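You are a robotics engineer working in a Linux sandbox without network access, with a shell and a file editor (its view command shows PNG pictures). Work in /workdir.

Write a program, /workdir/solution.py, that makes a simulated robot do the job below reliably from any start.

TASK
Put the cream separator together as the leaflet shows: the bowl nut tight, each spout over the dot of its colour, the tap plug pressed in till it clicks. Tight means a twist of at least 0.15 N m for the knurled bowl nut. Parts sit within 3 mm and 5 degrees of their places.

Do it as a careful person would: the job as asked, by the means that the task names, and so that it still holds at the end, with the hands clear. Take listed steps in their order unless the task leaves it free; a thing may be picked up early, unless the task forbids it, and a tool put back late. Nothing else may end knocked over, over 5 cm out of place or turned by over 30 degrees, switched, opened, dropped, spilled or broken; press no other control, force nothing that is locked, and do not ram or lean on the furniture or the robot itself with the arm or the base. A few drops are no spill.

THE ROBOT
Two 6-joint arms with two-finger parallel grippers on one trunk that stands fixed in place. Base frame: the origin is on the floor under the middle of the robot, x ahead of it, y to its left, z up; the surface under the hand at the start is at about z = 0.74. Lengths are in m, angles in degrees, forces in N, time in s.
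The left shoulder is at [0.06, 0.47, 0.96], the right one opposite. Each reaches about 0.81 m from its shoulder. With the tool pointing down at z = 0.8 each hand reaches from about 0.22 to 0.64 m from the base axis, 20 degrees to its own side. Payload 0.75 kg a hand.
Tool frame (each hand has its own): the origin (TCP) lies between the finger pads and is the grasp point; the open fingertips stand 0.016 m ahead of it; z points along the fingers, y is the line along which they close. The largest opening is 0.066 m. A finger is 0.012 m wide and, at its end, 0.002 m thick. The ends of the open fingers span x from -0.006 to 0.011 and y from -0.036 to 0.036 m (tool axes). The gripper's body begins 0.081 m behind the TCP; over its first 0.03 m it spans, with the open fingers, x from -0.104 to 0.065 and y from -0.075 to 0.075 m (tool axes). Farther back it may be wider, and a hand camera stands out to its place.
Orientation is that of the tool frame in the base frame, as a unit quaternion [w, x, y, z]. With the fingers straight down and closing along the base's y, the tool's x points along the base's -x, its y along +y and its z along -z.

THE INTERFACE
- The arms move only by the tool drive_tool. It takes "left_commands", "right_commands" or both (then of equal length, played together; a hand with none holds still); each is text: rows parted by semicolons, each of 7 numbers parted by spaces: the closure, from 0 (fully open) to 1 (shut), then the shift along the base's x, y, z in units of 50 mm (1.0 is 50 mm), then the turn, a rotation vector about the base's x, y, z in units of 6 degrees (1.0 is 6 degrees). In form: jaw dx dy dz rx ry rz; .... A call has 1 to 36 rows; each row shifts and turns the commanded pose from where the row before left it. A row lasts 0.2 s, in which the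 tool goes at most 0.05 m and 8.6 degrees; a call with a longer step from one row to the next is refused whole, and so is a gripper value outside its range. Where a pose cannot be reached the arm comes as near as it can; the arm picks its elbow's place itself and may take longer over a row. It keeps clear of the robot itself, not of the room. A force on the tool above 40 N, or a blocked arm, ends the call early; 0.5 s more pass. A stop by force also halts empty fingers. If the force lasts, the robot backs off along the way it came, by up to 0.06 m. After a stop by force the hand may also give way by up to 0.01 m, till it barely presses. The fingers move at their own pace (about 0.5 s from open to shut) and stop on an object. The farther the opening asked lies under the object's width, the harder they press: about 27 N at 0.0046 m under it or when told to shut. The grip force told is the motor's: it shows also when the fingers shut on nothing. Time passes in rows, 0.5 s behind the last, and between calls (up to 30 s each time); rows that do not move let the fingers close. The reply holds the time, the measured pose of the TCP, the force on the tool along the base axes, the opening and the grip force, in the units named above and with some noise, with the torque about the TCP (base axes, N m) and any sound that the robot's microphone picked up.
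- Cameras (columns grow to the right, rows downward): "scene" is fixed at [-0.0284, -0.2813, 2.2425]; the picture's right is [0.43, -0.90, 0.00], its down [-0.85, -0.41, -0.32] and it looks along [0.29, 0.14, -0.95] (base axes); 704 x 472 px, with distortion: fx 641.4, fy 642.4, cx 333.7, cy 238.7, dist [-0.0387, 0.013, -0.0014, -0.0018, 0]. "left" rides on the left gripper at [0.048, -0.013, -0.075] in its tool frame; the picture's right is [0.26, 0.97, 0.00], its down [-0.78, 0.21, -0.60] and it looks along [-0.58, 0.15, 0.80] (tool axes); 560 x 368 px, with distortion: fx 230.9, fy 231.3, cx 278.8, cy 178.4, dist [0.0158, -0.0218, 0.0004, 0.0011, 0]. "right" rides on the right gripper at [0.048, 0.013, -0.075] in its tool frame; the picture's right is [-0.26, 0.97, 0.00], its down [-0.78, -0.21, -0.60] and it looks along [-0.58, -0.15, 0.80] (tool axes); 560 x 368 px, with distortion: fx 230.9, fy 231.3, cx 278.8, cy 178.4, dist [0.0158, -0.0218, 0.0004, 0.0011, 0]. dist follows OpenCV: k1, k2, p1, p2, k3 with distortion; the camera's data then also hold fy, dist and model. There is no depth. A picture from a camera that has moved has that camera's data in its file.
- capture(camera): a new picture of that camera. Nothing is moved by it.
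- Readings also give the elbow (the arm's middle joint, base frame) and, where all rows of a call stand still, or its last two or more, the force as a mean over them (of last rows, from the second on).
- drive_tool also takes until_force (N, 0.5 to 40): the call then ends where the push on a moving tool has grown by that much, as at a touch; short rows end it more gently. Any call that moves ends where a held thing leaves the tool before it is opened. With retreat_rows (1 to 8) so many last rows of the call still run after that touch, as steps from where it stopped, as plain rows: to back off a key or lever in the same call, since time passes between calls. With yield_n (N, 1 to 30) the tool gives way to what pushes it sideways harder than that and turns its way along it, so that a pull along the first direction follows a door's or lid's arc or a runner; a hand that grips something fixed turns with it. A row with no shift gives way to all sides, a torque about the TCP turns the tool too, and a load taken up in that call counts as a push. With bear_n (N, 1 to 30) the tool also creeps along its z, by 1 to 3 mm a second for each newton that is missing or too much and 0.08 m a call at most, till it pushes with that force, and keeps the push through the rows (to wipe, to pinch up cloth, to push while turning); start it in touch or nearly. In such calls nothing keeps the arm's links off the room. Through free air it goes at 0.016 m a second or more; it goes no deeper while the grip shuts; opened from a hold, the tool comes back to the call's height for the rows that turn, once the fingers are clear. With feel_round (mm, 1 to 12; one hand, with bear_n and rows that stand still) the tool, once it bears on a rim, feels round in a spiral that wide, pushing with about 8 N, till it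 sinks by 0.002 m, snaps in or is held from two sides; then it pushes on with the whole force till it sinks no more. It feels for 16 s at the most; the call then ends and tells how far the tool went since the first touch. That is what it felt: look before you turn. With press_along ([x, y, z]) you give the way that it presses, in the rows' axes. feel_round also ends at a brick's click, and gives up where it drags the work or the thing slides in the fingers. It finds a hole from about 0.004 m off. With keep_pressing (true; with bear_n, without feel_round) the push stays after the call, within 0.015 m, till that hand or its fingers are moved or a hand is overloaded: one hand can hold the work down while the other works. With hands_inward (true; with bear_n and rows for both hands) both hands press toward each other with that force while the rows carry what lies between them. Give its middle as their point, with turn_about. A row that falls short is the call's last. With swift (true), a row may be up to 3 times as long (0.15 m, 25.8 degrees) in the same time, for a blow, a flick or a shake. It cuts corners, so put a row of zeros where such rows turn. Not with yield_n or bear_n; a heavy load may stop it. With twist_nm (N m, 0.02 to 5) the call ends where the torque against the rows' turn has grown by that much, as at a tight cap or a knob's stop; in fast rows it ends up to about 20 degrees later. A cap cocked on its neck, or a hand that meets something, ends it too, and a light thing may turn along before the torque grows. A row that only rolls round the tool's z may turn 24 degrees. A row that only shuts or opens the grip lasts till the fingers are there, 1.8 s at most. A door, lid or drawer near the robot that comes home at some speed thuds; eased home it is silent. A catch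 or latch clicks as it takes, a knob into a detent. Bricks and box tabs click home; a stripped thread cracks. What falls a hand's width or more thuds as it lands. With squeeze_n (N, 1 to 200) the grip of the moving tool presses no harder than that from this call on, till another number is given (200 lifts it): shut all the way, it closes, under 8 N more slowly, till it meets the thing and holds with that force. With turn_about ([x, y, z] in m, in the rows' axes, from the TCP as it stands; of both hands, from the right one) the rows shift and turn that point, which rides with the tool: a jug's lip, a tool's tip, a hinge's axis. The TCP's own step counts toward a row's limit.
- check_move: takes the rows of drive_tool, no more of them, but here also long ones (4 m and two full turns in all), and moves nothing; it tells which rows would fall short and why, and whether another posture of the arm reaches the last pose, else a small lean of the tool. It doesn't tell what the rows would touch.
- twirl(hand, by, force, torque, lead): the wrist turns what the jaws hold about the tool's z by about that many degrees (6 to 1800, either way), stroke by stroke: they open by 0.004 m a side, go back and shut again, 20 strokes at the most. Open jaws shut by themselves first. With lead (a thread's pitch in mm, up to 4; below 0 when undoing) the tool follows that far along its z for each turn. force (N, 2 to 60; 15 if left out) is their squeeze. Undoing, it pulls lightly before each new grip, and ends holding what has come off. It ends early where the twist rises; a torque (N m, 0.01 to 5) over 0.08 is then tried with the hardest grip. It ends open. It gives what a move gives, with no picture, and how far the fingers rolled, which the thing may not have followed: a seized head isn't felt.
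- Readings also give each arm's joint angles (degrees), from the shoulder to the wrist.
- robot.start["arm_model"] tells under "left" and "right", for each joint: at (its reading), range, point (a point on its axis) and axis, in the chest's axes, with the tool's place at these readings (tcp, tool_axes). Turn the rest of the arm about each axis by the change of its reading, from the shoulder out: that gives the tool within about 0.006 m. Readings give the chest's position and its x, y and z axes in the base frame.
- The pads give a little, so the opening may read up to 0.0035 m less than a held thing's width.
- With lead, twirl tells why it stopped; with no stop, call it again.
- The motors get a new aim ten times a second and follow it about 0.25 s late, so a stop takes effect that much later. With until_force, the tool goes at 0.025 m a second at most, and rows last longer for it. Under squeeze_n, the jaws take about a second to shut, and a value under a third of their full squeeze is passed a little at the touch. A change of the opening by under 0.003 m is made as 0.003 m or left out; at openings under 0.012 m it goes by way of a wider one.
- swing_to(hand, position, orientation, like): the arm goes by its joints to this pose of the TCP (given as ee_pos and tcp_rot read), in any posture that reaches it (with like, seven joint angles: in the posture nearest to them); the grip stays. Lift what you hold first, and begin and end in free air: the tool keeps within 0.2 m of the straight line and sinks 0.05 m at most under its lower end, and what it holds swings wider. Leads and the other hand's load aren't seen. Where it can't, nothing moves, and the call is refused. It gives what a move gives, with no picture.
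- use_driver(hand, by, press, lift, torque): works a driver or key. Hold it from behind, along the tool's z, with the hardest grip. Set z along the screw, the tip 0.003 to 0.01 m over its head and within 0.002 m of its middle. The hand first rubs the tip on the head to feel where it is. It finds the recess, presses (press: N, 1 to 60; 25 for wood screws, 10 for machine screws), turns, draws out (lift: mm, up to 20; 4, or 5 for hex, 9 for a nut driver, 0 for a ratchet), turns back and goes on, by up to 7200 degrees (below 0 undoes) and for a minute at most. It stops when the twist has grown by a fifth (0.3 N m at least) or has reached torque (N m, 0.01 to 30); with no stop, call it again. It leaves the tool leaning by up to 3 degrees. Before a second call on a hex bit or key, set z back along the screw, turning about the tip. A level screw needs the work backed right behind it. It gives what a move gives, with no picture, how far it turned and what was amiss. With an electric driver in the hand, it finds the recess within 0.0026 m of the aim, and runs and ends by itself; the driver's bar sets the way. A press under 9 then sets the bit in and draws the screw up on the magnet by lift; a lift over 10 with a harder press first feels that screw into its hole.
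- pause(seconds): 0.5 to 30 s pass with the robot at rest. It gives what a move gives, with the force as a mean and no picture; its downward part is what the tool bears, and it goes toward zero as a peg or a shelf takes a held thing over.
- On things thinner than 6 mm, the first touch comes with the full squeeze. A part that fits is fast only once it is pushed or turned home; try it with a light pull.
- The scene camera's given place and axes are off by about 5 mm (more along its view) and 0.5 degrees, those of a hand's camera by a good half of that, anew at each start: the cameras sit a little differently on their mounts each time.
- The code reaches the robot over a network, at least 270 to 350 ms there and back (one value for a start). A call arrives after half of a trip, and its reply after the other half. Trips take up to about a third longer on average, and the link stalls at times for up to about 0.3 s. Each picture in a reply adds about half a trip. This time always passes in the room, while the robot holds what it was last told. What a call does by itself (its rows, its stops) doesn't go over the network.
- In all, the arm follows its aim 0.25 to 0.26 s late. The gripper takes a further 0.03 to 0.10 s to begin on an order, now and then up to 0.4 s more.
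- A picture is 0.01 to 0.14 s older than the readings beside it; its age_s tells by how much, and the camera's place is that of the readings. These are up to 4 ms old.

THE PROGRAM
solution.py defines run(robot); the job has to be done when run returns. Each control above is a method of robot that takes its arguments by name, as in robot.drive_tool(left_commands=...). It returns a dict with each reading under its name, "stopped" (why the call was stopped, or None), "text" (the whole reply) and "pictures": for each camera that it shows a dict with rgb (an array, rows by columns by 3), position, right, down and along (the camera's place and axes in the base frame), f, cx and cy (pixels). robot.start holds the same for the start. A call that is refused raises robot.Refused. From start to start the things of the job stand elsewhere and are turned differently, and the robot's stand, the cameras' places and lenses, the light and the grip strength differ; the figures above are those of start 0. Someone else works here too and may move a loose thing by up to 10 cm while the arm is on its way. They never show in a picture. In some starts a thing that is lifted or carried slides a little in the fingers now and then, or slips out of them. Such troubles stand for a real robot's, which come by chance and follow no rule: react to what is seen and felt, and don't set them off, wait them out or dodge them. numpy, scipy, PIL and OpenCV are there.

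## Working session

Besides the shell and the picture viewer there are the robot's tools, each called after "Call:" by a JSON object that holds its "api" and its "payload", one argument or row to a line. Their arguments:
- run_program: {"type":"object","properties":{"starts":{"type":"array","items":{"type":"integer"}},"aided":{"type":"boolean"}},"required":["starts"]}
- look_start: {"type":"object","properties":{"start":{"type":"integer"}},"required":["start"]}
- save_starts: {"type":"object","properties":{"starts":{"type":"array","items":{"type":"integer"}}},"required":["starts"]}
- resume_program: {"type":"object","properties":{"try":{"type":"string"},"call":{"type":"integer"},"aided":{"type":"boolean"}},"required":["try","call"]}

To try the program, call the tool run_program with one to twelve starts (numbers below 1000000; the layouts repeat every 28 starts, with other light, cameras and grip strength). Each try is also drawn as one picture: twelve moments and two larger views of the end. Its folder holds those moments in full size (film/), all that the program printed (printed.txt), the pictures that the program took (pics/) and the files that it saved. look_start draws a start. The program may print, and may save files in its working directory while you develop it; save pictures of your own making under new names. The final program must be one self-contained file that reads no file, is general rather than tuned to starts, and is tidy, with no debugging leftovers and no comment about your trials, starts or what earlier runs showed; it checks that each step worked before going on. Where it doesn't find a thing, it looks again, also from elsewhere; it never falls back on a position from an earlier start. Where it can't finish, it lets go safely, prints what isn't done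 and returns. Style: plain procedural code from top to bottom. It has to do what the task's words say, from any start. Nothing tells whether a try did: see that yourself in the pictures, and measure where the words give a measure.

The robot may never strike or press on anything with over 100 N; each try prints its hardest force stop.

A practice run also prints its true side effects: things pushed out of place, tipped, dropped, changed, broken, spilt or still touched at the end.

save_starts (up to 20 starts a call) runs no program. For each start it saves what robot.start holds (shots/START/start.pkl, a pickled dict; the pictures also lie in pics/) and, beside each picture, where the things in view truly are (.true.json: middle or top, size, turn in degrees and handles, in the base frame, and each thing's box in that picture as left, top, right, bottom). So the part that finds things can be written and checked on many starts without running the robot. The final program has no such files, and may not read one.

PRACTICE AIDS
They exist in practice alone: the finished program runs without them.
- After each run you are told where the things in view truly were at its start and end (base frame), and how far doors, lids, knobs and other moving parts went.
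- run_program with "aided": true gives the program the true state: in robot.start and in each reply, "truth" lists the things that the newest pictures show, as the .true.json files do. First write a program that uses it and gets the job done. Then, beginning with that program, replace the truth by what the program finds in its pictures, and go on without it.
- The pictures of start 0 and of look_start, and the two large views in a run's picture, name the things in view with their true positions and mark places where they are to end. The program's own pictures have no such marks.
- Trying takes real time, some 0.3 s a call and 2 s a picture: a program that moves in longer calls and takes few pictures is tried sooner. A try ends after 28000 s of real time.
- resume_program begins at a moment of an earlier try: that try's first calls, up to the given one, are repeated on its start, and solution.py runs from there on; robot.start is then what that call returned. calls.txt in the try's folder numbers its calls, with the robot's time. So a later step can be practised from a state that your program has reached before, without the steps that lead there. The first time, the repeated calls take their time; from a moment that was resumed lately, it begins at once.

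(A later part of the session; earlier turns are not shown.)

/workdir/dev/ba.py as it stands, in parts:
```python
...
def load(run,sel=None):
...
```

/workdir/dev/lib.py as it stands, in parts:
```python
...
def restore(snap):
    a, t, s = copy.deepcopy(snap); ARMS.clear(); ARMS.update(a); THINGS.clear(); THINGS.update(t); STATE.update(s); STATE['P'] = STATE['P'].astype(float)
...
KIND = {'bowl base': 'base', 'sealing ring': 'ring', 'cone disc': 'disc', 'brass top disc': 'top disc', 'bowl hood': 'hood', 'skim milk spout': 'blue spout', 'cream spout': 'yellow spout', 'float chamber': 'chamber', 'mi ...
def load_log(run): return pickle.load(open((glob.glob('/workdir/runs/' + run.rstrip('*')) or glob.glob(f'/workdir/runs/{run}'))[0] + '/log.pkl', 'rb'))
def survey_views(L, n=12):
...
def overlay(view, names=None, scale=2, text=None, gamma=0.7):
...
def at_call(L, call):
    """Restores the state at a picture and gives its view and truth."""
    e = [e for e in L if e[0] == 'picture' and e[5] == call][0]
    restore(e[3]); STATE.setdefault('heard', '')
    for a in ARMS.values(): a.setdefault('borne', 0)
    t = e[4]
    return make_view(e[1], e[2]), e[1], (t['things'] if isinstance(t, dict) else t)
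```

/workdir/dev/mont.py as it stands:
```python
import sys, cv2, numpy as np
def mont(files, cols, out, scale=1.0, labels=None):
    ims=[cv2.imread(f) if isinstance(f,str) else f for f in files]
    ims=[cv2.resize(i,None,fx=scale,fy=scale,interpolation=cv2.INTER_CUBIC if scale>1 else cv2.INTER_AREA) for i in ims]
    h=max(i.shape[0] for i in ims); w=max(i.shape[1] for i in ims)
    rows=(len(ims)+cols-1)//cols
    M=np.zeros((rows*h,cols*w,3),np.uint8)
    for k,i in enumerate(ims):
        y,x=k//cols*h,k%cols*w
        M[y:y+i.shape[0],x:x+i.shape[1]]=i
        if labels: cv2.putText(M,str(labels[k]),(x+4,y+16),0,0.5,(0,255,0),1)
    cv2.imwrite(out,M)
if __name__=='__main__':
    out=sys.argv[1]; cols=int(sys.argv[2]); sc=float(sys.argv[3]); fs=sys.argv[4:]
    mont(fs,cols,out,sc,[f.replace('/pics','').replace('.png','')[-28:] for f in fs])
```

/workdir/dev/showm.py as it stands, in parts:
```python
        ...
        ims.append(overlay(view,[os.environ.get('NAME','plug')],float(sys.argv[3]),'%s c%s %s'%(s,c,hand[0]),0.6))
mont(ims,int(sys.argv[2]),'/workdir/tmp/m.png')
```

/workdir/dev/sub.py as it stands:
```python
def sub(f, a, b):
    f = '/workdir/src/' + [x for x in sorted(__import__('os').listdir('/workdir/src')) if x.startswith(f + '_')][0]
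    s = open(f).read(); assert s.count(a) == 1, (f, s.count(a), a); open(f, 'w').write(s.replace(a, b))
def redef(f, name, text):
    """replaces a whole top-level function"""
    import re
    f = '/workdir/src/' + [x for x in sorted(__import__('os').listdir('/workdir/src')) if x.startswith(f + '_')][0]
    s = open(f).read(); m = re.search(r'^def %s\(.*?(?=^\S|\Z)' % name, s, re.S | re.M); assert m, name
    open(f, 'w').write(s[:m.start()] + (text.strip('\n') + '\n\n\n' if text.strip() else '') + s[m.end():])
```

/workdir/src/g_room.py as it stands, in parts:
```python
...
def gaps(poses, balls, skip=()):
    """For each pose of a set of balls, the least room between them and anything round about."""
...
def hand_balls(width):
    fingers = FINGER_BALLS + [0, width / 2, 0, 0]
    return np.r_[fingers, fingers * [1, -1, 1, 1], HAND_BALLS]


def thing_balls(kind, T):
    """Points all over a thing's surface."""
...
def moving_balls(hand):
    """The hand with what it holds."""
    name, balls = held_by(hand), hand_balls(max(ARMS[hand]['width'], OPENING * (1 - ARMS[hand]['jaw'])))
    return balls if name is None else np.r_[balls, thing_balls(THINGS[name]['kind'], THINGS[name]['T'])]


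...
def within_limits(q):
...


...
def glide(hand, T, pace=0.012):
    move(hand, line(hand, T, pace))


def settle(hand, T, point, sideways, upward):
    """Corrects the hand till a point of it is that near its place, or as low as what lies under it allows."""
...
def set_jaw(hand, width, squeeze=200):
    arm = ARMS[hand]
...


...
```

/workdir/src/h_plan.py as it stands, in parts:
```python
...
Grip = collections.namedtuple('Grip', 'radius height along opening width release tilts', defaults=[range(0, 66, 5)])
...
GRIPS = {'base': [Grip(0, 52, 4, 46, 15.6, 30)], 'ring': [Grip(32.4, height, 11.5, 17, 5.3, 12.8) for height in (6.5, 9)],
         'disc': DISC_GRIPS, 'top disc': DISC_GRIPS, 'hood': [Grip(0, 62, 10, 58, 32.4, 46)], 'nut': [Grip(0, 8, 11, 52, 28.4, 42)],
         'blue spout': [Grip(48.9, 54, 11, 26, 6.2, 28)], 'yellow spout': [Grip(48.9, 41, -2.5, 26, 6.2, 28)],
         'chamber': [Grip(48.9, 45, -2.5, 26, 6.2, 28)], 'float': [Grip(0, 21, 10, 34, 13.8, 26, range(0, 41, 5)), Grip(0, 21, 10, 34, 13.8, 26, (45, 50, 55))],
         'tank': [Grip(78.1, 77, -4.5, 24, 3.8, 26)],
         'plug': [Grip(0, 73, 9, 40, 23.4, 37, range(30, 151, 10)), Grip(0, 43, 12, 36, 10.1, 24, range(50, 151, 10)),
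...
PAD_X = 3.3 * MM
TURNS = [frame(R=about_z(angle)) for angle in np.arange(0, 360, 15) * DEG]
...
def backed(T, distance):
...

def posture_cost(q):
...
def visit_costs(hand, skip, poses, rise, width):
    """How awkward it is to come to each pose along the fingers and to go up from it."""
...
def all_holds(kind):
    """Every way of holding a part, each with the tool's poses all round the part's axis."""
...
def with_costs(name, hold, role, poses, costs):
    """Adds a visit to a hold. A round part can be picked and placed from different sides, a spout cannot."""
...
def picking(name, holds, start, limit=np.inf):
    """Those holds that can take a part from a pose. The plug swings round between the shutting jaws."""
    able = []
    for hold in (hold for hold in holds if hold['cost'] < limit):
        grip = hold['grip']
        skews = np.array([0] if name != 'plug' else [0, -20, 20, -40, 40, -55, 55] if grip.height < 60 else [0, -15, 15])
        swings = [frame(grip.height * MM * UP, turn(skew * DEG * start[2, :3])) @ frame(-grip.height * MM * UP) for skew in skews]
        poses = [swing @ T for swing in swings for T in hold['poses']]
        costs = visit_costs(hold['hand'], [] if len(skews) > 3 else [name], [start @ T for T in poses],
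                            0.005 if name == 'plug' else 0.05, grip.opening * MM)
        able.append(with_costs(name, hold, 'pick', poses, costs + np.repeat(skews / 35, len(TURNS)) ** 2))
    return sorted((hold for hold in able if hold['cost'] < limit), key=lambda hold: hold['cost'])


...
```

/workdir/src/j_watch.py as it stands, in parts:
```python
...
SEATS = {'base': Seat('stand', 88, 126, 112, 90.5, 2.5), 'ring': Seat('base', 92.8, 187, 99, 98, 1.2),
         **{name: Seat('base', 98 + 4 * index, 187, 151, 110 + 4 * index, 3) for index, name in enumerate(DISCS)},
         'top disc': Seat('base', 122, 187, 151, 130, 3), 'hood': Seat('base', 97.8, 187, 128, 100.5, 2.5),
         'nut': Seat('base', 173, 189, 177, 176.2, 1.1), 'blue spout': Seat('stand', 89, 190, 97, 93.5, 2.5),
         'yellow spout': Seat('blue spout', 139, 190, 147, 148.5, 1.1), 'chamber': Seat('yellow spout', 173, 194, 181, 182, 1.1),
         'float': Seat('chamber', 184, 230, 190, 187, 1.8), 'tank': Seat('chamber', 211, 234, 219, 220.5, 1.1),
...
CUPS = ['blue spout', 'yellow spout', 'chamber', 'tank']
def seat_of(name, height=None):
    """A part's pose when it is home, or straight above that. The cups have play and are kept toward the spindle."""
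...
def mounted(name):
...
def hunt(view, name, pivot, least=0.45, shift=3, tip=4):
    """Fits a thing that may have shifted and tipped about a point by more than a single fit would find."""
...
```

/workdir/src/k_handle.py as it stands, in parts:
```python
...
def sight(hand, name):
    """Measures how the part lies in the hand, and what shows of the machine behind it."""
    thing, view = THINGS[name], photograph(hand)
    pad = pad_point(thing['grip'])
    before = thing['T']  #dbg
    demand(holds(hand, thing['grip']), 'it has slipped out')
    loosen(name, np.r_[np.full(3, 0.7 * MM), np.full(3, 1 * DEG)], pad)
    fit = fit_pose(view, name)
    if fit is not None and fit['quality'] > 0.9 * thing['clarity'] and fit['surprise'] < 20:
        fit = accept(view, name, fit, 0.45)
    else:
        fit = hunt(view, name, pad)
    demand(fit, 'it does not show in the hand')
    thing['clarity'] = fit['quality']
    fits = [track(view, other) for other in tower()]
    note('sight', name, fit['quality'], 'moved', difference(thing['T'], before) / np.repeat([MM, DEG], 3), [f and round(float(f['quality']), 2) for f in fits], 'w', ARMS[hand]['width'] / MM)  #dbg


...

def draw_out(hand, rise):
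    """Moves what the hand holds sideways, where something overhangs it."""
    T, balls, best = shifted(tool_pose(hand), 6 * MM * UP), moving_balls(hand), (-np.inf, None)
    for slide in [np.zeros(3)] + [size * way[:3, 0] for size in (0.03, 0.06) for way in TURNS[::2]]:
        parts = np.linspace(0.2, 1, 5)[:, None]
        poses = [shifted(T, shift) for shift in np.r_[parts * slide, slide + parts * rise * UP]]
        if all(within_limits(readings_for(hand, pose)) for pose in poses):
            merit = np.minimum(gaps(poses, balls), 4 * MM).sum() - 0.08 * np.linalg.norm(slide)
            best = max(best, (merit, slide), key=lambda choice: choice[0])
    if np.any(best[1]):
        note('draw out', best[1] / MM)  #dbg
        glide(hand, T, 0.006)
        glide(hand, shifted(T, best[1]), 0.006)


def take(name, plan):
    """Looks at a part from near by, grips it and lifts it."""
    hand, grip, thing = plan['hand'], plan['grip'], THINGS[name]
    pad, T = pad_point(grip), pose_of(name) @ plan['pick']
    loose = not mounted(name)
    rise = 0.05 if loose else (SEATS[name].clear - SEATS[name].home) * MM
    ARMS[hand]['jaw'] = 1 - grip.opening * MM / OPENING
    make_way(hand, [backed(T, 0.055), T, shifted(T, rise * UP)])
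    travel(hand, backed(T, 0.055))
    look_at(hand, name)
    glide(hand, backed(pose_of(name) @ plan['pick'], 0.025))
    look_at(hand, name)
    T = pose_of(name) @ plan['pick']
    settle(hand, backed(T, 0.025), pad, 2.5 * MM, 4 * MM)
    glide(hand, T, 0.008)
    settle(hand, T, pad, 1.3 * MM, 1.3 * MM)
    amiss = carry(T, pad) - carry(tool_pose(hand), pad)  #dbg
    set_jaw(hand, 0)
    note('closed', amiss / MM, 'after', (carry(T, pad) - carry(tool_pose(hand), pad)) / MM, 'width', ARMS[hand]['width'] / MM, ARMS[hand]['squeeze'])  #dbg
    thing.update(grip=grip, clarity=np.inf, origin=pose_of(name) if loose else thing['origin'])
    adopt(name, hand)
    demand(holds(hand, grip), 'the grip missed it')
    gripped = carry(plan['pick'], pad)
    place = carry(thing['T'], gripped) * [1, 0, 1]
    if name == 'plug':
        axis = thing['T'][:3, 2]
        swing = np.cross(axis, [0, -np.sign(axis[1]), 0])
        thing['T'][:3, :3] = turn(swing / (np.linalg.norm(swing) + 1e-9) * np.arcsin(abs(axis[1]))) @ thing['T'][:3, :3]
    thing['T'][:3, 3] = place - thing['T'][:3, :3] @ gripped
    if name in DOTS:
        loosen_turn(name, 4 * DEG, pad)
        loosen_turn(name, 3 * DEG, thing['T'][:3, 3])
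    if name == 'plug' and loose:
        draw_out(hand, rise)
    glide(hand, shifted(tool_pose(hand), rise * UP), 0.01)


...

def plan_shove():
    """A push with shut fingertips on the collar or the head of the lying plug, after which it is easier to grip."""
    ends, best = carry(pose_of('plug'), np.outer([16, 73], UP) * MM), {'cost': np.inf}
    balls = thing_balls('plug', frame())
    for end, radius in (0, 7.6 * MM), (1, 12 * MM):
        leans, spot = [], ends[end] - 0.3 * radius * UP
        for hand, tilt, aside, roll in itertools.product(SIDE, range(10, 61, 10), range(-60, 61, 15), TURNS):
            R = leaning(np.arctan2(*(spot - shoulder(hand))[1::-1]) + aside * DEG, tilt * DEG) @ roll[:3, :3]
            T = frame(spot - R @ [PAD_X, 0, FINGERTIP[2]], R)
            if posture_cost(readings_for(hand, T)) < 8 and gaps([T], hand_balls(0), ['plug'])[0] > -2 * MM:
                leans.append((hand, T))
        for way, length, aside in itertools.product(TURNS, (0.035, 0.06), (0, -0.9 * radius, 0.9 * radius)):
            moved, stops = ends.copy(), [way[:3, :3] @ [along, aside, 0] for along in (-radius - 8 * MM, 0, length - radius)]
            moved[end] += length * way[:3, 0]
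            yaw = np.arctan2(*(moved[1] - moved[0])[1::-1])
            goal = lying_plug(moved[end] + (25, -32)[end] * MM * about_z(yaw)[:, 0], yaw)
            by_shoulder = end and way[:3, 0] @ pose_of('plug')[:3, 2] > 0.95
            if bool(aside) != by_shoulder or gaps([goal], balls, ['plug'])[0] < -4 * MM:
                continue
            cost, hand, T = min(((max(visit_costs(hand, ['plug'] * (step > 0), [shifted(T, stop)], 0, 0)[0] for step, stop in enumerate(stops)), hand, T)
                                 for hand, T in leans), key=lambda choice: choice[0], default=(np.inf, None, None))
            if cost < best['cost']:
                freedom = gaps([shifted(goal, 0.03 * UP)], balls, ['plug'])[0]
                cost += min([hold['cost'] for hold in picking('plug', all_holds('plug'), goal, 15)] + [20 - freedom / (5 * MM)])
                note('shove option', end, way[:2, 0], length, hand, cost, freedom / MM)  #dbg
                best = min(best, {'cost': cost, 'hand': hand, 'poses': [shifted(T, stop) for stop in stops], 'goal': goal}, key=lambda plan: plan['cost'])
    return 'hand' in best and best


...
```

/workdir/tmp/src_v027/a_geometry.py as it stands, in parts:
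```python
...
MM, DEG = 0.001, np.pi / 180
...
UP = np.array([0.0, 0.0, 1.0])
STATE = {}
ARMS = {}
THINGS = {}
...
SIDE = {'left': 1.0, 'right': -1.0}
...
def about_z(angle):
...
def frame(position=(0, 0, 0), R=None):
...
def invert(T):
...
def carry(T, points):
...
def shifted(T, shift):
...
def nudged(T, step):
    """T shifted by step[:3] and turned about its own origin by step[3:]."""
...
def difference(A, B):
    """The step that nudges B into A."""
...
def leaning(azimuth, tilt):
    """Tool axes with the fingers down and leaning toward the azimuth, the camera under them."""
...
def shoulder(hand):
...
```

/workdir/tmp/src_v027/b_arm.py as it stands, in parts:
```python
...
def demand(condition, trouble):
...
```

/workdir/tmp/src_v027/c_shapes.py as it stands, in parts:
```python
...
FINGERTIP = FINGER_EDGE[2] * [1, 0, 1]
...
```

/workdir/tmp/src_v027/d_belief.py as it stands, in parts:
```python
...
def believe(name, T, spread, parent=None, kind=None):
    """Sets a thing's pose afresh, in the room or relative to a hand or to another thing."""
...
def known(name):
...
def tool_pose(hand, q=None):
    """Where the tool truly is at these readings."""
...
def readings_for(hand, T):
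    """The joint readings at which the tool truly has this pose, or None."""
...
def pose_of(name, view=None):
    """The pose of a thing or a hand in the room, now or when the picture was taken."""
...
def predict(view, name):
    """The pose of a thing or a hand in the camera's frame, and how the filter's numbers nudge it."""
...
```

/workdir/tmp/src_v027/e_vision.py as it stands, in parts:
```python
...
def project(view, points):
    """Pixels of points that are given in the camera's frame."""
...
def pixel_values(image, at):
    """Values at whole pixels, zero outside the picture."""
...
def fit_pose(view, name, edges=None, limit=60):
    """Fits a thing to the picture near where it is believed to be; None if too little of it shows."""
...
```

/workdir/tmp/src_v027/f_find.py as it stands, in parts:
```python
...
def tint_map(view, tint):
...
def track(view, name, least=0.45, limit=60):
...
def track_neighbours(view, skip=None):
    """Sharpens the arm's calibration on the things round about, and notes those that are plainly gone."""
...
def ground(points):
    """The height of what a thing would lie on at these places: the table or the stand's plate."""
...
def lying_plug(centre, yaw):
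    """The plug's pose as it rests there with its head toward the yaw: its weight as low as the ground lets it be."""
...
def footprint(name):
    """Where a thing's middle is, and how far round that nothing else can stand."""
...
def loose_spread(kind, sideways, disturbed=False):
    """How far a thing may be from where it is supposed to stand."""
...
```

```bash
cd /workdir; cat dev/t53.py; cat dev/t29.py | head -20; grep -n "FITTINGS\|^PLATE" src/*.py | head -4 | cut -c1-420; sed -n '/^def ground/,/^def table_maps/p' src/f_find.py | head -30; grep -n "'plug': \[" src/c_shapes.py | cut -c1-250;  grep -n "'stand': \[" -A3 src/c_shapes.py | cut -c1-300; cat dev/sub.py
```

```text
exec(open('/workdir/dev/lib.py').read())
def note(*w): print('  ', ' '.join(('%.1f' % x if isinstance(x, float) else str(np.round(x,2)) if isinstance(x, np.ndarray) else str(x)) for x in w))
L = load_log('027_start33')
for stage in (0, 11):
    restore([e for e in L if e[0] == 'checkpoint' and e[1] == 'survey'][0][3]); s = pose_of('stand')[:3, 3]
    for name in list(SEATS)[:stage]: believe(name, invert(pose_of('stand')) @ seat_of(name), np.zeros(6), 'stand')
    P = picking('plug', all_holds('plug'), pose_of('plug'))
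    print('== stage', stage, 'stand', (s * 1000).round(), 'tip', ((pose_of('plug')[:3,3]-s)*1000).round(), 'head', ((carry(pose_of('plug'),.073*UP)-s)*1000).round(), [(h['hand'][0],h['grip'].height,h['tilt'],round(float(h['cost']),1)) for h in P[:2]])
    t = time.time(); p = plan_shove(); print(time.time() - t)
print([ (e[1]['call'], e[1]['true'].get('tap plug')) for e in L if e[0] == 'reply' and e[1].get('true') and e[1]['true'].get('tap plug') and e[1]['call'] in (2, 3, 10, 20, 312, 313, 314, 315, 316, 317)])
# top view of a layout with free spots
exec(open('/workdir/dev/lib.py').read())
ims=[]
for n in sys.argv[1].split(','):
    restore(pickle.load(open('/workdir/tmp/snap_%s.pkl'%n,'rb')))
    S=0.55; im=np.full((int(620*S),int(1250*S),3),255,np.uint8)
    px=lambda p:(int((0.6-p[1])*1000*S),int((0.8-p[0])*1000*S))
    for back,half in furniture():
        T=invert(back); c=carry(T,np.array([[1,1,-1],[1,-1,-1],[-1,-1,-1],[-1,1,-1]])*half)
        cv2.polylines(im,[np.array([px(p) for p in c])],True,(150,150,150))
    for name in THINGS:
        if not known(name): continue
        T=pose_of(name)
        if name=='plug': cv2.line(im,px(T[:3,3]),px(carry(T,0.082*UP)),(0,0,255),3); cv2.circle(im,px(carry(T,0.073*UP)),6,(0,0,0),-1)
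        else:
            cv2.circle(im,px(T[:3,3]),int(footprint(name)[1]*1000*S),(200,100,0),1); cv2.putText(im,name[:3],px(T[:3,3]+[0,0.02,0]),0,0.35,(0,0,0))
        if name in DOTS: cv2.line(im,px(T[:3,3]),px(carry(T,[0.117,0,0])),(200,100,0),2)
    for name in list(SEATS)[:11]: believe(name,invert(pose_of('stand'))@seat_of(name),np.zeros(6),'stand')
    for i,s in enumerate(free_spots('plug')): cv2.putText(im,str(i),px(s),0,0.45,(0,160,0))
    cv2.putText(im,n,(5,20),0,0.7,(0,0,0),2); ims.append(im)
src/c_shapes.py:42:PLATE = (-72, 170), (-77, 77), (0, 7)
src/c_shapes.py:43:FITTINGS = [((90, 154), (-23, 23), (0, 126)), ((30, 90), (-20, 20), (0, 56)), ((113, 131), (-47, -23), (35, 112)), ((111, 133), (-100, -46), (33, 55))]
src/g_room.py:19:    return [box(stand, *ranges) for ranges in FITTINGS + [jug, wall]] + STATE['leaflet']
def ground(points):
    """The height of what a thing would lie on at these places: the table or the stand's plate."""
    x, y, _ = np.moveaxis(carry(invert(pose_of('stand')), points), -1, 0) / MM
    return TABLE + PLATE[2][1] * MM * ((x > PLATE[0][0]) & (x < PLATE[0][1]) & (np.abs(y) < PLATE[1][1]))


def lying_plug(centre, yaw):
    """The plug's pose as it rests there with its head toward the yaw: its weight as low as the ground lets it be."""
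    along, radius = np.array([[0, 8, 16, 26, 36, 46, 56, 64, 70, 76, 81], [4.4, 4.4, 7.6, 5, 5, 5, 5, 11.7, 11.7, 11.7, 11.7]]) * MM
    lowest = ground(centre + np.outer(along - 41 * MM, about_z(yaw)[:, 0])) + radius
    slopes = np.arange(-0.1, 0.3, 0.005)
    heights = (lowest - np.outer(slopes, along - 55 * MM)).max(1)
    slope = slopes[heights.argmin()]
    R = about_z(yaw) @ about_y(np.pi / 2 - slope)
    return frame(np.r_[centre[:2], heights.min() - 14 * MM * slope] - 41 * MM * R[:, 2], R)


def table_maps(views, grid, wanted):
38:    'plug': [body([0, 0, 4.4, 0, 4.4, 14, 7.6, 14, 7.6, 18.2, 5.05, 18.2, 5.05, 63.7, 11.7, 63.7, 11.7, 82, 0, 82])],
25:    'stand': [body([50.3, 7, 35.2, 20.3, 35.2, 61.3, 52, 75, 52, 96.8, 47.3, 96.8, 45.8, 95.3, 45.8, 75.7, 12.1, 75.7, 12.1, 88, 5, 88, 5, 111, 0, 111])],
26-    'base': [body([35.2, 0, 35.2, 4.8, 28.1, 4.8, 28.1, 8.8, 13, 8.8, 13, 30.2, 8, 30.2, 8, 73, 4.6, 74.6, 4.6, 87, 0, 87])],
27-    'ring': [body([29.8, 0, 35, 0, 35, 4.8, 29.8, 4.8, 29.8, 0])],
28-    'disc': [body([29.7, 0, 29.7, 2.6, 13, 24.6, 8.45, 24.6])],
def sub(f, a, b):
    f = '/workdir/src/' + [x for x in sorted(__import__('os').listdir('/workdir/src')) if x.startswith(f + '_')][0]
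    s = open(f).read(); assert s.count(a) == 1, (f, s.count(a), a); open(f, 'w').write(s.replace(a, b))
def redef(f, name, text):
    """replaces a whole top-level function"""
    import re
    f = '/workdir/src/' + [x for x in sorted(__import__('os').listdir('/workdir/src')) if x.startswith(f + '_')][0]
    s = open(f).read(); m = re.search(r'^def %s\(.*?(?=^\S|\Z)' % name, s, re.S | re.M); assert m, name
    open(f, 'w').write(s[:m.start()] + (text.strip('\n') + '\n\n\n' if text.strip() else '') + s[m.end():])
```

```bash
cd /workdir; cp -r src tmp/src_v029; cat > tmp/e.py <<'P'
exec(open('/workdir/dev/sub.py').read())
redef('k','track_lying_plug','''
def track_lying_plug(view):
    """Measures the plug as it rests on the table or the plate; it may have rolled, and its white end tells its way round."""
    head, axis, trials = carry(pose_of('plug'), 60 * MM * UP), pose_of('plug')[:3, 2], []
    centres = [(head - 19 * MM * about_z(swing) @ axis, swing) for swing in np.array([0, -10, 10, -20, 20]) * DEG]
    for centre, swing in centres + [(centres[0][0], np.pi)]:
        T = lying_plug(centre, np.arctan2(axis[1], axis[0]) + swing)
        for _ in range(2):
            believe('plug', T, loose_spread('plug', 4))
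            fit = fit_pose(view, 'plug')
            if fit:
                step = STATE['P'] @ predict(view, 'plug')[1].T @ fit['pull']
                T = nudged(T, step[THINGS['plug']['slot']])
                T = lying_plug(carry(T, 41 * MM * UP), np.arctan2(T[1, 2], T[0, 2]))
        shaft, knob = (carry(fit['T'], np.outer(np.linspace(*span, 12), UP) * MM) if fit else np.ones((1, 3)) for span in ((2, 60), (67, 79)))
        white = [pixel_values(tint_map(view, 'white'), project(view, points)).mean() for points in (shaft, knob)]
        trials.append((fit['quality'] + 0.2 * (white[0] - white[1]) - 0.02 * abs(swing) if fit else 0, T))
    note('plug ways', [round(float(t[0]), 2) for t in trials])  #dbg
    believe('plug', max(trials, key=lambda trial: trial[0])[1], loose_spread('plug', 3))
    return track(view, 'plug', 0.36)
''')
P
python tmp/e.py; cat > dev/t60.py <<'P'
# lying plug tracker on logged looks
exec(open('/workdir/dev/lib.py').read())
W=[]
def note(*w): W.append(w[1])
ims=[]
for d in sorted(glob.glob('/workdir/runs/02[789]_*')):
    L=pickle.load(open(d+'/log.pkl','rb'))
    for e in L:
        if e[0]=='note' and e[2].startswith('take look plug'):
            old=e[2].split()[3]
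            view,hand,truth=at_call(L,e[1])
            if mounted('plug'): continue
            track_neighbours(view,'plug'); before=pose_of('plug'); t=time.time()
            fit=track_lying_plug(view)
            q=fit and round(float(fit['quality']),2)
            if old=='None' or float(old)<0.5 or not q or q<0.5 or abs(q-float(old))>0.05:
                print(d[-11:],e[1],old,q,W[-1],(difference(pose_of('plug'),before)/np.repeat([MM,DEG],3)).round().tolist(),'%.1fs'%(time.time()-t))
                im=overlay(view,['plug'],1,'%s %d %s'%(d[-2:],e[1],q),0.6); ims.append(im[100:,130:430])
mont(ims,6,'/workdir/tmp/m.png')
P
OMP_NUM_THREADS=1 python dev/t60.py 2>&1 | tail -n 40 | cut -c1-170
```

```text
027_start41 398 0.49 0.6 [0.51, 0.39, 0.79, 0.36, 0.35, 0.22] [-0.0, 6.0, 0.0, -0.0, 0.0, 6.0] 0.2s
027_start52 278 0.49 0.62 [0.69, 0.49, 0.8, 0.41, 0.34, 0.25] [-3.0, -2.0, -1.0, 0.0, -0.0, 4.0] 0.2s
027_start52 280 None 0.58 [0.56, 0.38, 0.77, 0.37, 0.33, 0.16] [1.0, -2.0, -0.0, 1.0, -2.0, 4.0] 0.3s
028_start34 439 0.55 0.68 [0.8, 0.62, 0.33, 0.35, 0.17, 0.31] [-4.0, 2.0, -0.0, -1.0, 1.0, -4.0] 0.4s
028_start39 481 0.48 0.48 [0.56, 0.43, 0.25, 0.31, 0.25, 0.32] [0.0, -1.0, 0.0, -1.0, 1.0, -3.0] 0.3s
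028_start39 626 0.47 0.47 [0.62, 0.53, 0.46, 0.31, 0.25, 0.53] [1.0, -1.0, -1.0, -2.0, -1.0, 0.0] 0.2s
029_start28 183 0.39 0.39 [0.55, 0.37, 0.38, 0.29, 0.35, 0.19] [1.0, 1.0, -1.0, 1.0, -0.0, -2.0] 0.3s
029_start29 189 None 0.43 [0.32, 0.28, 0.62, 0.26, 0.64, 0.15] [17.0, 11.0, -0.0, -0.0, -0.0, 18.0] 0.3s
029_start37 163 None 0.67 [0.25, 0.17, 0.49, 0.31, 0.85, 0.28] [-14.0, -11.0, 0.0, 1.0, 1.0, 16.0] 0.2s
029_start39 174 0.38 0.53 [0.45, 0.35, 0.63, 0.19, 0.54, 0.28] [15.0, 8.0, -0.0, 1.0, 1.0, 14.0] 0.2s
029_start39 176 None 0.57 [0.45, 0.37, 0.7, 0.37, 0.37, 0.32] [2.0, 3.0, 1.0, -2.0, -2.0, 11.0] 0.2s
029_start39 185 0.40 0.51 [0.54, 0.37, 0.64, 0.34, 0.37, 0.37] [1.0, -2.0, -0.0, -2.0, -2.0, 9.0] 0.2s
029_start39 187 None None [0.5, 0.39, 0.5, 0.33, 0.31, 0.38] [5.0, 5.0, 0.0, -0.0, -0.0, 10.0] 0.2s
029_start40 28 0.44 0.61 [0.55, 0.79, 0.47, 0.53, 0.36, 0.3] [5.0, 2.0, 0.0, -1.0, 0.0, -8.0] 0.3s
029_start40 30 None None [0.28, 0.22, 0.26, 0.27, 0.24, 0.43] [39.0, 70.0, -11.0, -12.0, -20.0, -178.0] 0.4s
```

View /workdir/tmp/m.png

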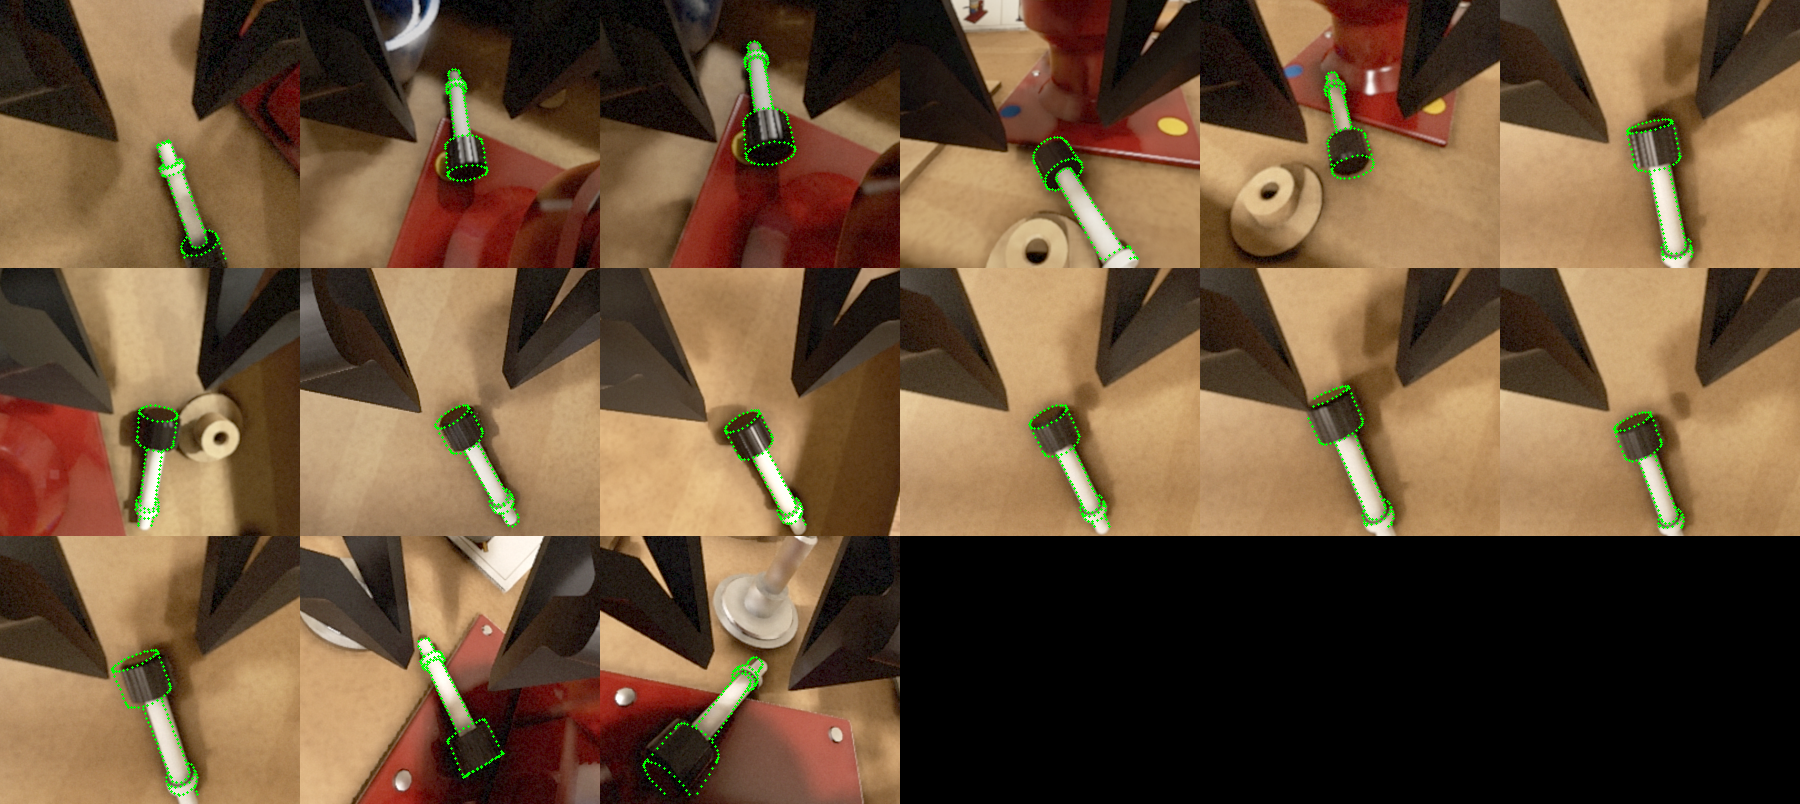

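```bash
cd /workdir; cat > tmp/e.py <<'P'
exec(open('/workdir/dev/sub.py').read())
sub('k',"for swing in np.array([0, -10, 10, -20, 20]) * DEG]\n    for centre, swing in centres + [(centres[0][0], np.pi)]:","for swing in np.arange(-24, 25, 6) * DEG]\n    for centre, swing in centres + [(footprint('plug')[0], np.pi)]:")
sub('k',"        fit = hunt(view, name, pad)\n","        fit = hunt(view, name, pad, 0.45, 3, 8 if name == 'plug' else 4)\n")
sub('k',"    if name == 'plug':\n        axis = thing['T'][:3, 2]","    if name == 'plug' and ARMS[hand]['width'] < (grip.width + 0.5) * MM:\n        axis = thing['T'][:3, 2]")
sub('k',"""    set_jaw(hand, 0)
    note('closed'""","""    if name == 'plug':
        set_jaw(hand, 0, 6)
        note('soft close', ARMS[hand]['width'] / MM, ARMS[hand]['squeeze'])  #dbg
        demand(ARMS[hand]['width'] < (grip.width + 9) * MM, 'the fingers are held up')
    set_jaw(hand, 0)
    note('closed'""")
sub('k',"""    T = pose_of(name) @ plan['pick']
    settle(hand, backed(T, 0.025)""","""    T = pose_of(name) @ plan['pick']
    demand(gaps([T], hand_balls(grip.opening * MM), [name])[0] > -3.5 * MM, 'there is no room for the fingers')
    settle(hand, backed(T, 0.025)""")
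redef('k','draw_out','''
def draw_out(hand, rise):
    """Lifts what the hand holds a little and moves it sideways, where something overhangs it."""
    balls, parts, best = moving_balls(hand), np.linspace(0, 1, 6)[:, None], (-np.inf, None, None)
    slides = [np.zeros(3)] + [size * way[:3, 0] for size in (0.02, 0.04, 0.06) for way in TURNS[::2]]
    for lift, slide in itertools.product((14 * MM, 7 * MM), slides):
        T = shifted(tool_pose(hand), lift * UP)
        poses = [shifted(T, shift) for shift in np.r_[parts * slide, slide + parts[1:] * (rise - lift) * UP]]
        if all(within_limits(readings_for(hand, pose)) for pose in poses):
            merit = np.minimum(gaps(poses, balls), 4 * MM).sum() - 0.12 * np.linalg.norm(slide)
            best = max(best, (merit, slide, T), key=lambda choice: choice[0])
    _, slide, T = best
    if np.any(slide):
        note('draw out', slide / MM, (T[2, 3] - tool_pose(hand)[2, 3]) / MM)  #dbg
        glide(hand, T, 0.006)
        settle(hand, T, FINGERTIP, 4 * MM, 2 * MM)
        glide(hand, shifted(T, slide), 0.006)
''')
sub('h',"""        able.append(with_costs(name, hold, 'pick',""","""        if name == 'plug' and costs.min() < np.inf:
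            shutting = np.r_[hand_balls(grip.width * MM), hand_balls((grip.width + grip.opening) / 2 * MM)]
            room = gaps([start @ T for T in poses], shutting, [name])
            costs += np.where(room > -2 * MM, 0.5 * np.exp(-np.maximum(room, -0.01) / (2 * MM)), np.inf)
        able.append(with_costs(name, hold, 'pick',""")
redef('k','plan_shove','''
def plan_shove():
    """A stroke of the shut fingertips across the lying plug, near either end, after which it is easier to grip."""
    plug, balls, best = pose_of('plug'), thing_balls('plug', frame()), {'cost': np.inf}
    for touched, trailing in (8, 73), (26, 73), (73, 16):
        spot, anchor = carry(plug, np.outer([touched, trailing], UP) * MM)
        spot[2], leans = ground(spot) + 3 * MM, []
        for hand, tilt, aside, roll in itertools.product(SIDE, range(10, 61, 10), range(-60, 61, 15), TURNS):
            R = leaning(np.arctan2(*(spot - shoulder(hand))[1::-1]) + aside * DEG, tilt * DEG) @ roll[:3, :3]
            T = frame(spot - R @ [PAD_X, 0, FINGERTIP[2]], R)
            if posture_cost(readings_for(hand, T)) < 10 and gaps([T], hand_balls(0), ['plug'])[0] > -2 * MM:
                leans.append((hand, T))
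        for way, length in itertools.product((way[:3, 0] for way in TURNS), (0.035, 0.06)):
            moved = spot + length * way
            yaw = np.arctan2(*((anchor - moved) * (trailing - touched))[1::-1])
            goal = lying_plug(moved + (41 - touched) * MM * about_z(yaw)[:, 0], yaw)
            if abs(way @ plug[:3, 2]) > 0.6 or gaps([goal], balls, ['plug'])[0] < -4 * MM:
                continue
            strokes = [(hand, [shifted(T, along * way) for along in (-behind, 0, length)]) for hand, T in leans for behind in (0.014, 0.02, 0.026)]
            costs = [visit_costs(hand, [], poses[:1], 0, 0)[0] for hand, poses in strokes]
            costs = [cost if cost == np.inf else max(cost, *visit_costs(hand, ['plug'], poses[1:], 0, 0)) for cost, (hand, poses) in zip(costs, strokes)]
            if min(costs, default=np.inf) < best['cost']:
                (hand, poses), freedom = strokes[np.argmin(costs)], gaps([shifted(goal, 0.03 * UP)], balls, ['plug'])[0]
                cost = min(costs) + min([hold['cost'] for hold in picking('plug', all_holds('plug'), goal, 15)] + [20 - freedom / (5 * MM)])
                note('shove option', touched, way[:2], length, hand, min(costs), cost, freedom / MM, poses[0][:3, 2], np.linalg.norm(poses[0][:3, 3] - poses[1][:3, 3]) / MM)  #dbg
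                best = min(best, {'cost': cost, 'hand': hand, 'poses': poses, 'goal': goal}, key=lambda plan: plan['cost'])
    return 'hand' in best and best
''')
P
python tmp/e.py; sed -i "s/for stage in (0, 11):/for stage in (11,):/" dev/t53.py; OMP_NUM_THREADS=1 python dev/t53.py 2>&1 | cut -c1-200 | head -40
```

```text
== stage 11 stand [ 451. -155.  740.] tip [106.  74.  13.] head [39. 46. 19.] []
6.180394172668457
[]
```

```bash
cd /workdir; cat > tmp/e.py <<'P'
exec(open('/workdir/dev/lib.py').read())
L = load_log('027_start33')
restore([e for e in L if e[0] == 'checkpoint' and e[1] == 'survey'][0][3]); s = pose_of('stand')[:3, 3]
for name in list(SEATS)[:11]: believe(name, invert(pose_of('stand')) @ seat_of(name), np.zeros(6), 'stand')
plug=pose_of('plug'); print({n:((pose_of(n)[:3,3]-s)*1000).round()[:2].tolist() for n in THINGS if known(n) and not mounted(n)})
for touched in (0,8,26,45,73,82):
  for off in (0,-0.014,0.014):
    spot=carry(plug,touched*MM*UP)+off*np.cross(UP,plug[:3,2]); spot[2]=ground(spot)+3*MM; out=[]; reach=0
    for hand, tilt, aside, roll in itertools.product(SIDE, range(0, 76, 5), range(-90, 91, 15), TURNS):
        R = leaning(np.arctan2(*(spot - shoulder(hand))[1::-1]) + aside * DEG, tilt * DEG) @ roll[:3, :3]
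        T = frame(spot - R @ [PAD_X, 0, FINGERTIP[2]], R); q=readings_for(hand,T)
        c=posture_cost(q)
        if c<30:
            reach+=1; g=gaps([T], hand_balls(0), ['plug'])[0]
            if g>-2*MM: out.append((round(float(c),1),hand[0],tilt,aside,round(float(np.arctan2(roll[1,0],roll[0,0])/DEG)),round(float(g/MM),1),round(float(gaps([T], hand_balls(0))[0]/MM),1)))
    print(touched,off,((spot-s)*1000).round(),reach,len(out),sorted(out)[:3], sorted(out,key=lambda o:o[2])[:1])
P
OMP_NUM_THREADS=1 python tmp/e.py | cut -c1-230; grep -n "JOINT_LOW\|JOINT_HIGH\|ELBOW_BEND\|^FINGERTIP" src/a_geometry.py src/c_shapes.py | head -5
```

```text
{'stand': [0.0, 0.0], 'blue spout': [-50.0, -138.0], 'yellow spout': [-106.0, -325.0], 'tank': [105.0, -474.0], 'chamber': [162.0, -221.0], 'float': [160.0, 307.0], 'holder': [-145.0, 0.0], 'plug': [106.0, 74.0]}
0 0 [106.  74.  10.] 2158 5 [(0.9, 'r', 45, -60, -135, -1.0, -3.5), (0.9, 'r', 50, -60, -60, -0.4, -3.5), (1.0, 'r', 40, -60, -135, -1.4, -3.5)] [(1.6, 'r', 30, -60, -120, 0.6, -3.5)]
0 -0.014 [101.  86.   3.] 1949 13 [(0.5, 'r', 45, -45, -45, -2.0, -2.0), (0.6, 'r', 35, -45, -120, -1.0, -1.0), (1.0, 'r', 25, -45, -105, 0.0, 0.0)] [(1.5, 'r', 20, -45, -105, 2.4, 1.9)]
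0 0.014 [112.  61.  10.] 2281 1 [(0.8, 'r', 55, -60, -60, -1.6, -6.5)] [(0.8, 'r', 55, -60, -60, -1.6, -6.5)]
8 0 [99. 70. 10.] 2361 0 [] []
8 -0.014 [94. 83.  3.] 2367 34 [(0.9, 'r', 45, -60, -60, 0.4, 0.4), (1.0, 'r', 35, -60, -135, 1.7, 1.7), (1.1, 'r', 35, -60, -45, 0.7, 0.7)] [(2.0, 'r', 15, -45, -105, -2.0, -2.0)]
8 0.014 [104.  58.  10.] 2426 0 [] []
26 0 [82. 64. 10.] 2924 15 [(2.0, 'l', 50, 0, -60, -0.3, -5.5), (2.0, 'l', 50, 0, -45, -0.7, -5.5), (2.0, 'l', 50, 0, -30, -1.0, -5.5)] [(2.0, 'l', 50, 0, 0, -0.7, -5.5)]
26 -0.014 [77. 77. 10.] 3001 92 [(1.2, 'l', 45, -15, -120, 2.6, 2.6), (1.2, 'l', 45, -15, -105, 1.9, 1.9), (1.2, 'l', 45, -15, -90, 1.2, 1.2)] [(2.7, 'r', 30, -75, 120, 0.2, 0.2)]
26 0.014 [88. 51. 10.] 3045 0 [] []
45 0 [65. 56. 10.] 3901 38 [(1.4, 'l', 50, -15, -105, -0.6, -3.5), (1.4, 'l', 50, -15, -90, -1.2, -2.5), (1.4, 'l', 50, -15, -75, 0.3, -3.5)] [(1.5, 'l', 45, 0, 15, -0.5, -4.5)]
45 -0.014 [59. 69. 10.] 3942 102 [(1.0, 'r', 35, -75, -60, -1.2, -1.2), (1.0, 'r', 45, -75, -75, 0.6, 0.6), (1.1, 'l', 45, -15, -105, 1.9, 1.9)] [(1.0, 'r', 35, -75, -60, -1.2, -1.2)]
45 0.014 [70. 43. 10.] 3760 0 [] []
73 0 [39. 46. 10.] 4300 38 [(1.2, 'l', 45, -15, -120, 1.6, -10.5), (1.2, 'l', 45, -15, -105, 2.0, -10.5), (1.2, 'l', 45, -15, -90, 1.3, -9.5)] [(1.2, 'l', 45, -15, 0, -0.3, -9.5)]
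73 -0.014 [34. 59. 10.] 4497 136 [(0.6, 'r', 45, -75, -75, -1.2, -1.2), (0.8, 'l', 55, -30, -60, -1.5, -1.5), (0.8, 'l', 55, -30, -45, -0.9, -0.9)] [(1.4, 'l', 35, 0, 90, -1.2, -1.2)]
73 0.014 [44. 33. 10.] 4067 0 [] []
82 0 [31. 42. 10.] 4395 28 [(1.2, 'l', 45, -15, -120, 0.7, -6.5), (1.2, 'l', 45, -15, -105, -0.0, -7.5), (1.2, 'l', 45, -15, -90, 0.4, -8.5)] [(1.2, 'l', 45, -15, 15, -1.4, -5.5)]
82 -0.014 [25. 55. 10.] 4650 154 [(0.5, 'r', 45, -75, 180, -1.8, -1.8), (0.7, 'r', 55, -75, -15, -2.0, -2.0), (0.8, 'l', 55, -30, -60, -1.5, -1.5)] [(1.7, 'l', 35, -15, 75, -1.2, -1.2)]
82 0.014 [36. 29. 10.] 4172 0 [] []
src/a_geometry.py:18:UPPER_ARM, FOREARM, WRIST, ELBOW_BEND = 0.3059, 0.300, 0.1997, 11.2 * DEG
src/a_geometry.py:20:JOINT_LOW = np.array([-170, -95, 24, -165, 12, -168]) * DEG
src/a_geometry.py:21:JOINT_HIGH = np.array([170, 68.5, 165, 165, 120, 168]) * DEG
src/a_geometry.py:98:    elbow = root + UPPER_ARM * (waist @ about_y(q[1] + ELBOW_BEND))[:, 2]
src/a_geometry.py:122:    return np.array([waist, lean - ELBOW_BEND, bend + ELBOW_BEND, np.arctan2(M[1, 2], M[0, 2]),
```

```bash
cd /workdir; cat > tmp/e.py <<'P'
exec(open('/workdir/dev/lib.py').read())
def trial(tag):
    s = pose_of('stand')[:3, 3]
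    for name in list(SEATS)[:11]: believe(name, invert(pose_of('stand')) @ seat_of(name), np.zeros(6), 'stand')
    t=time.time(); P = picking('plug', all_holds('plug'), pose_of('plug'))
    seen=set(); out=[]
    for h in P:
        k=(h['hand'][0],h['grip'].radius,h['grip'].height,h['grip'].along)
        if k not in seen: seen.add(k); out.append('%s r%d h%d t%d %.1f'%(k[0],k[1],k[2],h['tilt'],h['cost']-1.5*GRIPS['plug'].index(h['grip'])))
    print(tag, ((pose_of('plug')[:3,3]-s)*1000).round()[:2], ((carry(pose_of('plug'),.073*UP)-s)*1000).round()[:2], '%.0fs'%(time.time()-t), ' | '.join(out[:6]), flush=True)
GRIPS['plug'] += [Grip(22, 43, 13, 66, 10.1, 24, range(40, 151, 10)), Grip(20, 16, 13, 66, 15.2, 27, range(40, 151, 10)), Grip(16, 73, 12.5, 66, 23.4, 35, range(30, 151, 10))]
L = load_log('027_start33'); restore([e for e in L if e[0] == 'checkpoint' and e[1] == 'survey'][0][3]); trial('33')
L = load_log('029_start35'); at_call(L,[e[5] for e in L if e[0]=='picture'][-1]); 
for n in CUPS+['float']: THINGS[n]['lost']=True
trial('35')
for n in (4,26,13,24,12,0):
    restore(pickle.load(open('/workdir/tmp/snap_%s.pkl'%n,'rb'))); trial(n)
P
OMP_NUM_THREADS=1 python tmp/e.py | cut -c1-230
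```

```text
33 [106.  74.] [39. 46.] 9s 
35 [175.  45.] [248.  45.] 7s l r0 h16 t-130 7.4 | l r22 h43 t-100 5.7
4 [259.  63.] [223. 126.] 2s l r0 h73 t-40 3.4 | l r16 h73 t-40 3.7
26 [159. -26.] [149. -98.] 7s r r16 h73 t-60 4.8
13 [220. -54.] [257.   9.] 4s 
24 [-113.  -77.] [-44. -58.] 20s r r0 h73 t100 4.2 | r r0 h73 t-90 2.3 | r r16 h73 t-90 2.2 | r r22 h43 t-90 5.9
12 [101. 100.] [65. 38.] 14s l r0 h73 t-120 2.3 | l r0 h43 t-120 2.9 | l r0 h16 t-120 2.5 | l r0 h73 t-120 1.5 | l r22 h43 t-120 2.3 | l r20 h16 t-120 1.9
0 [-85.  55.] [-113.  -12.] 26s r r0 h43 t-80 2.3 | l r0 h43 t100 3.3 | r r0 h16 t-70 2.5 | l r0 h16 t-100 3.2 | r r22 h43 t-70 1.6 | r r0 h73 t-60 3.8
```

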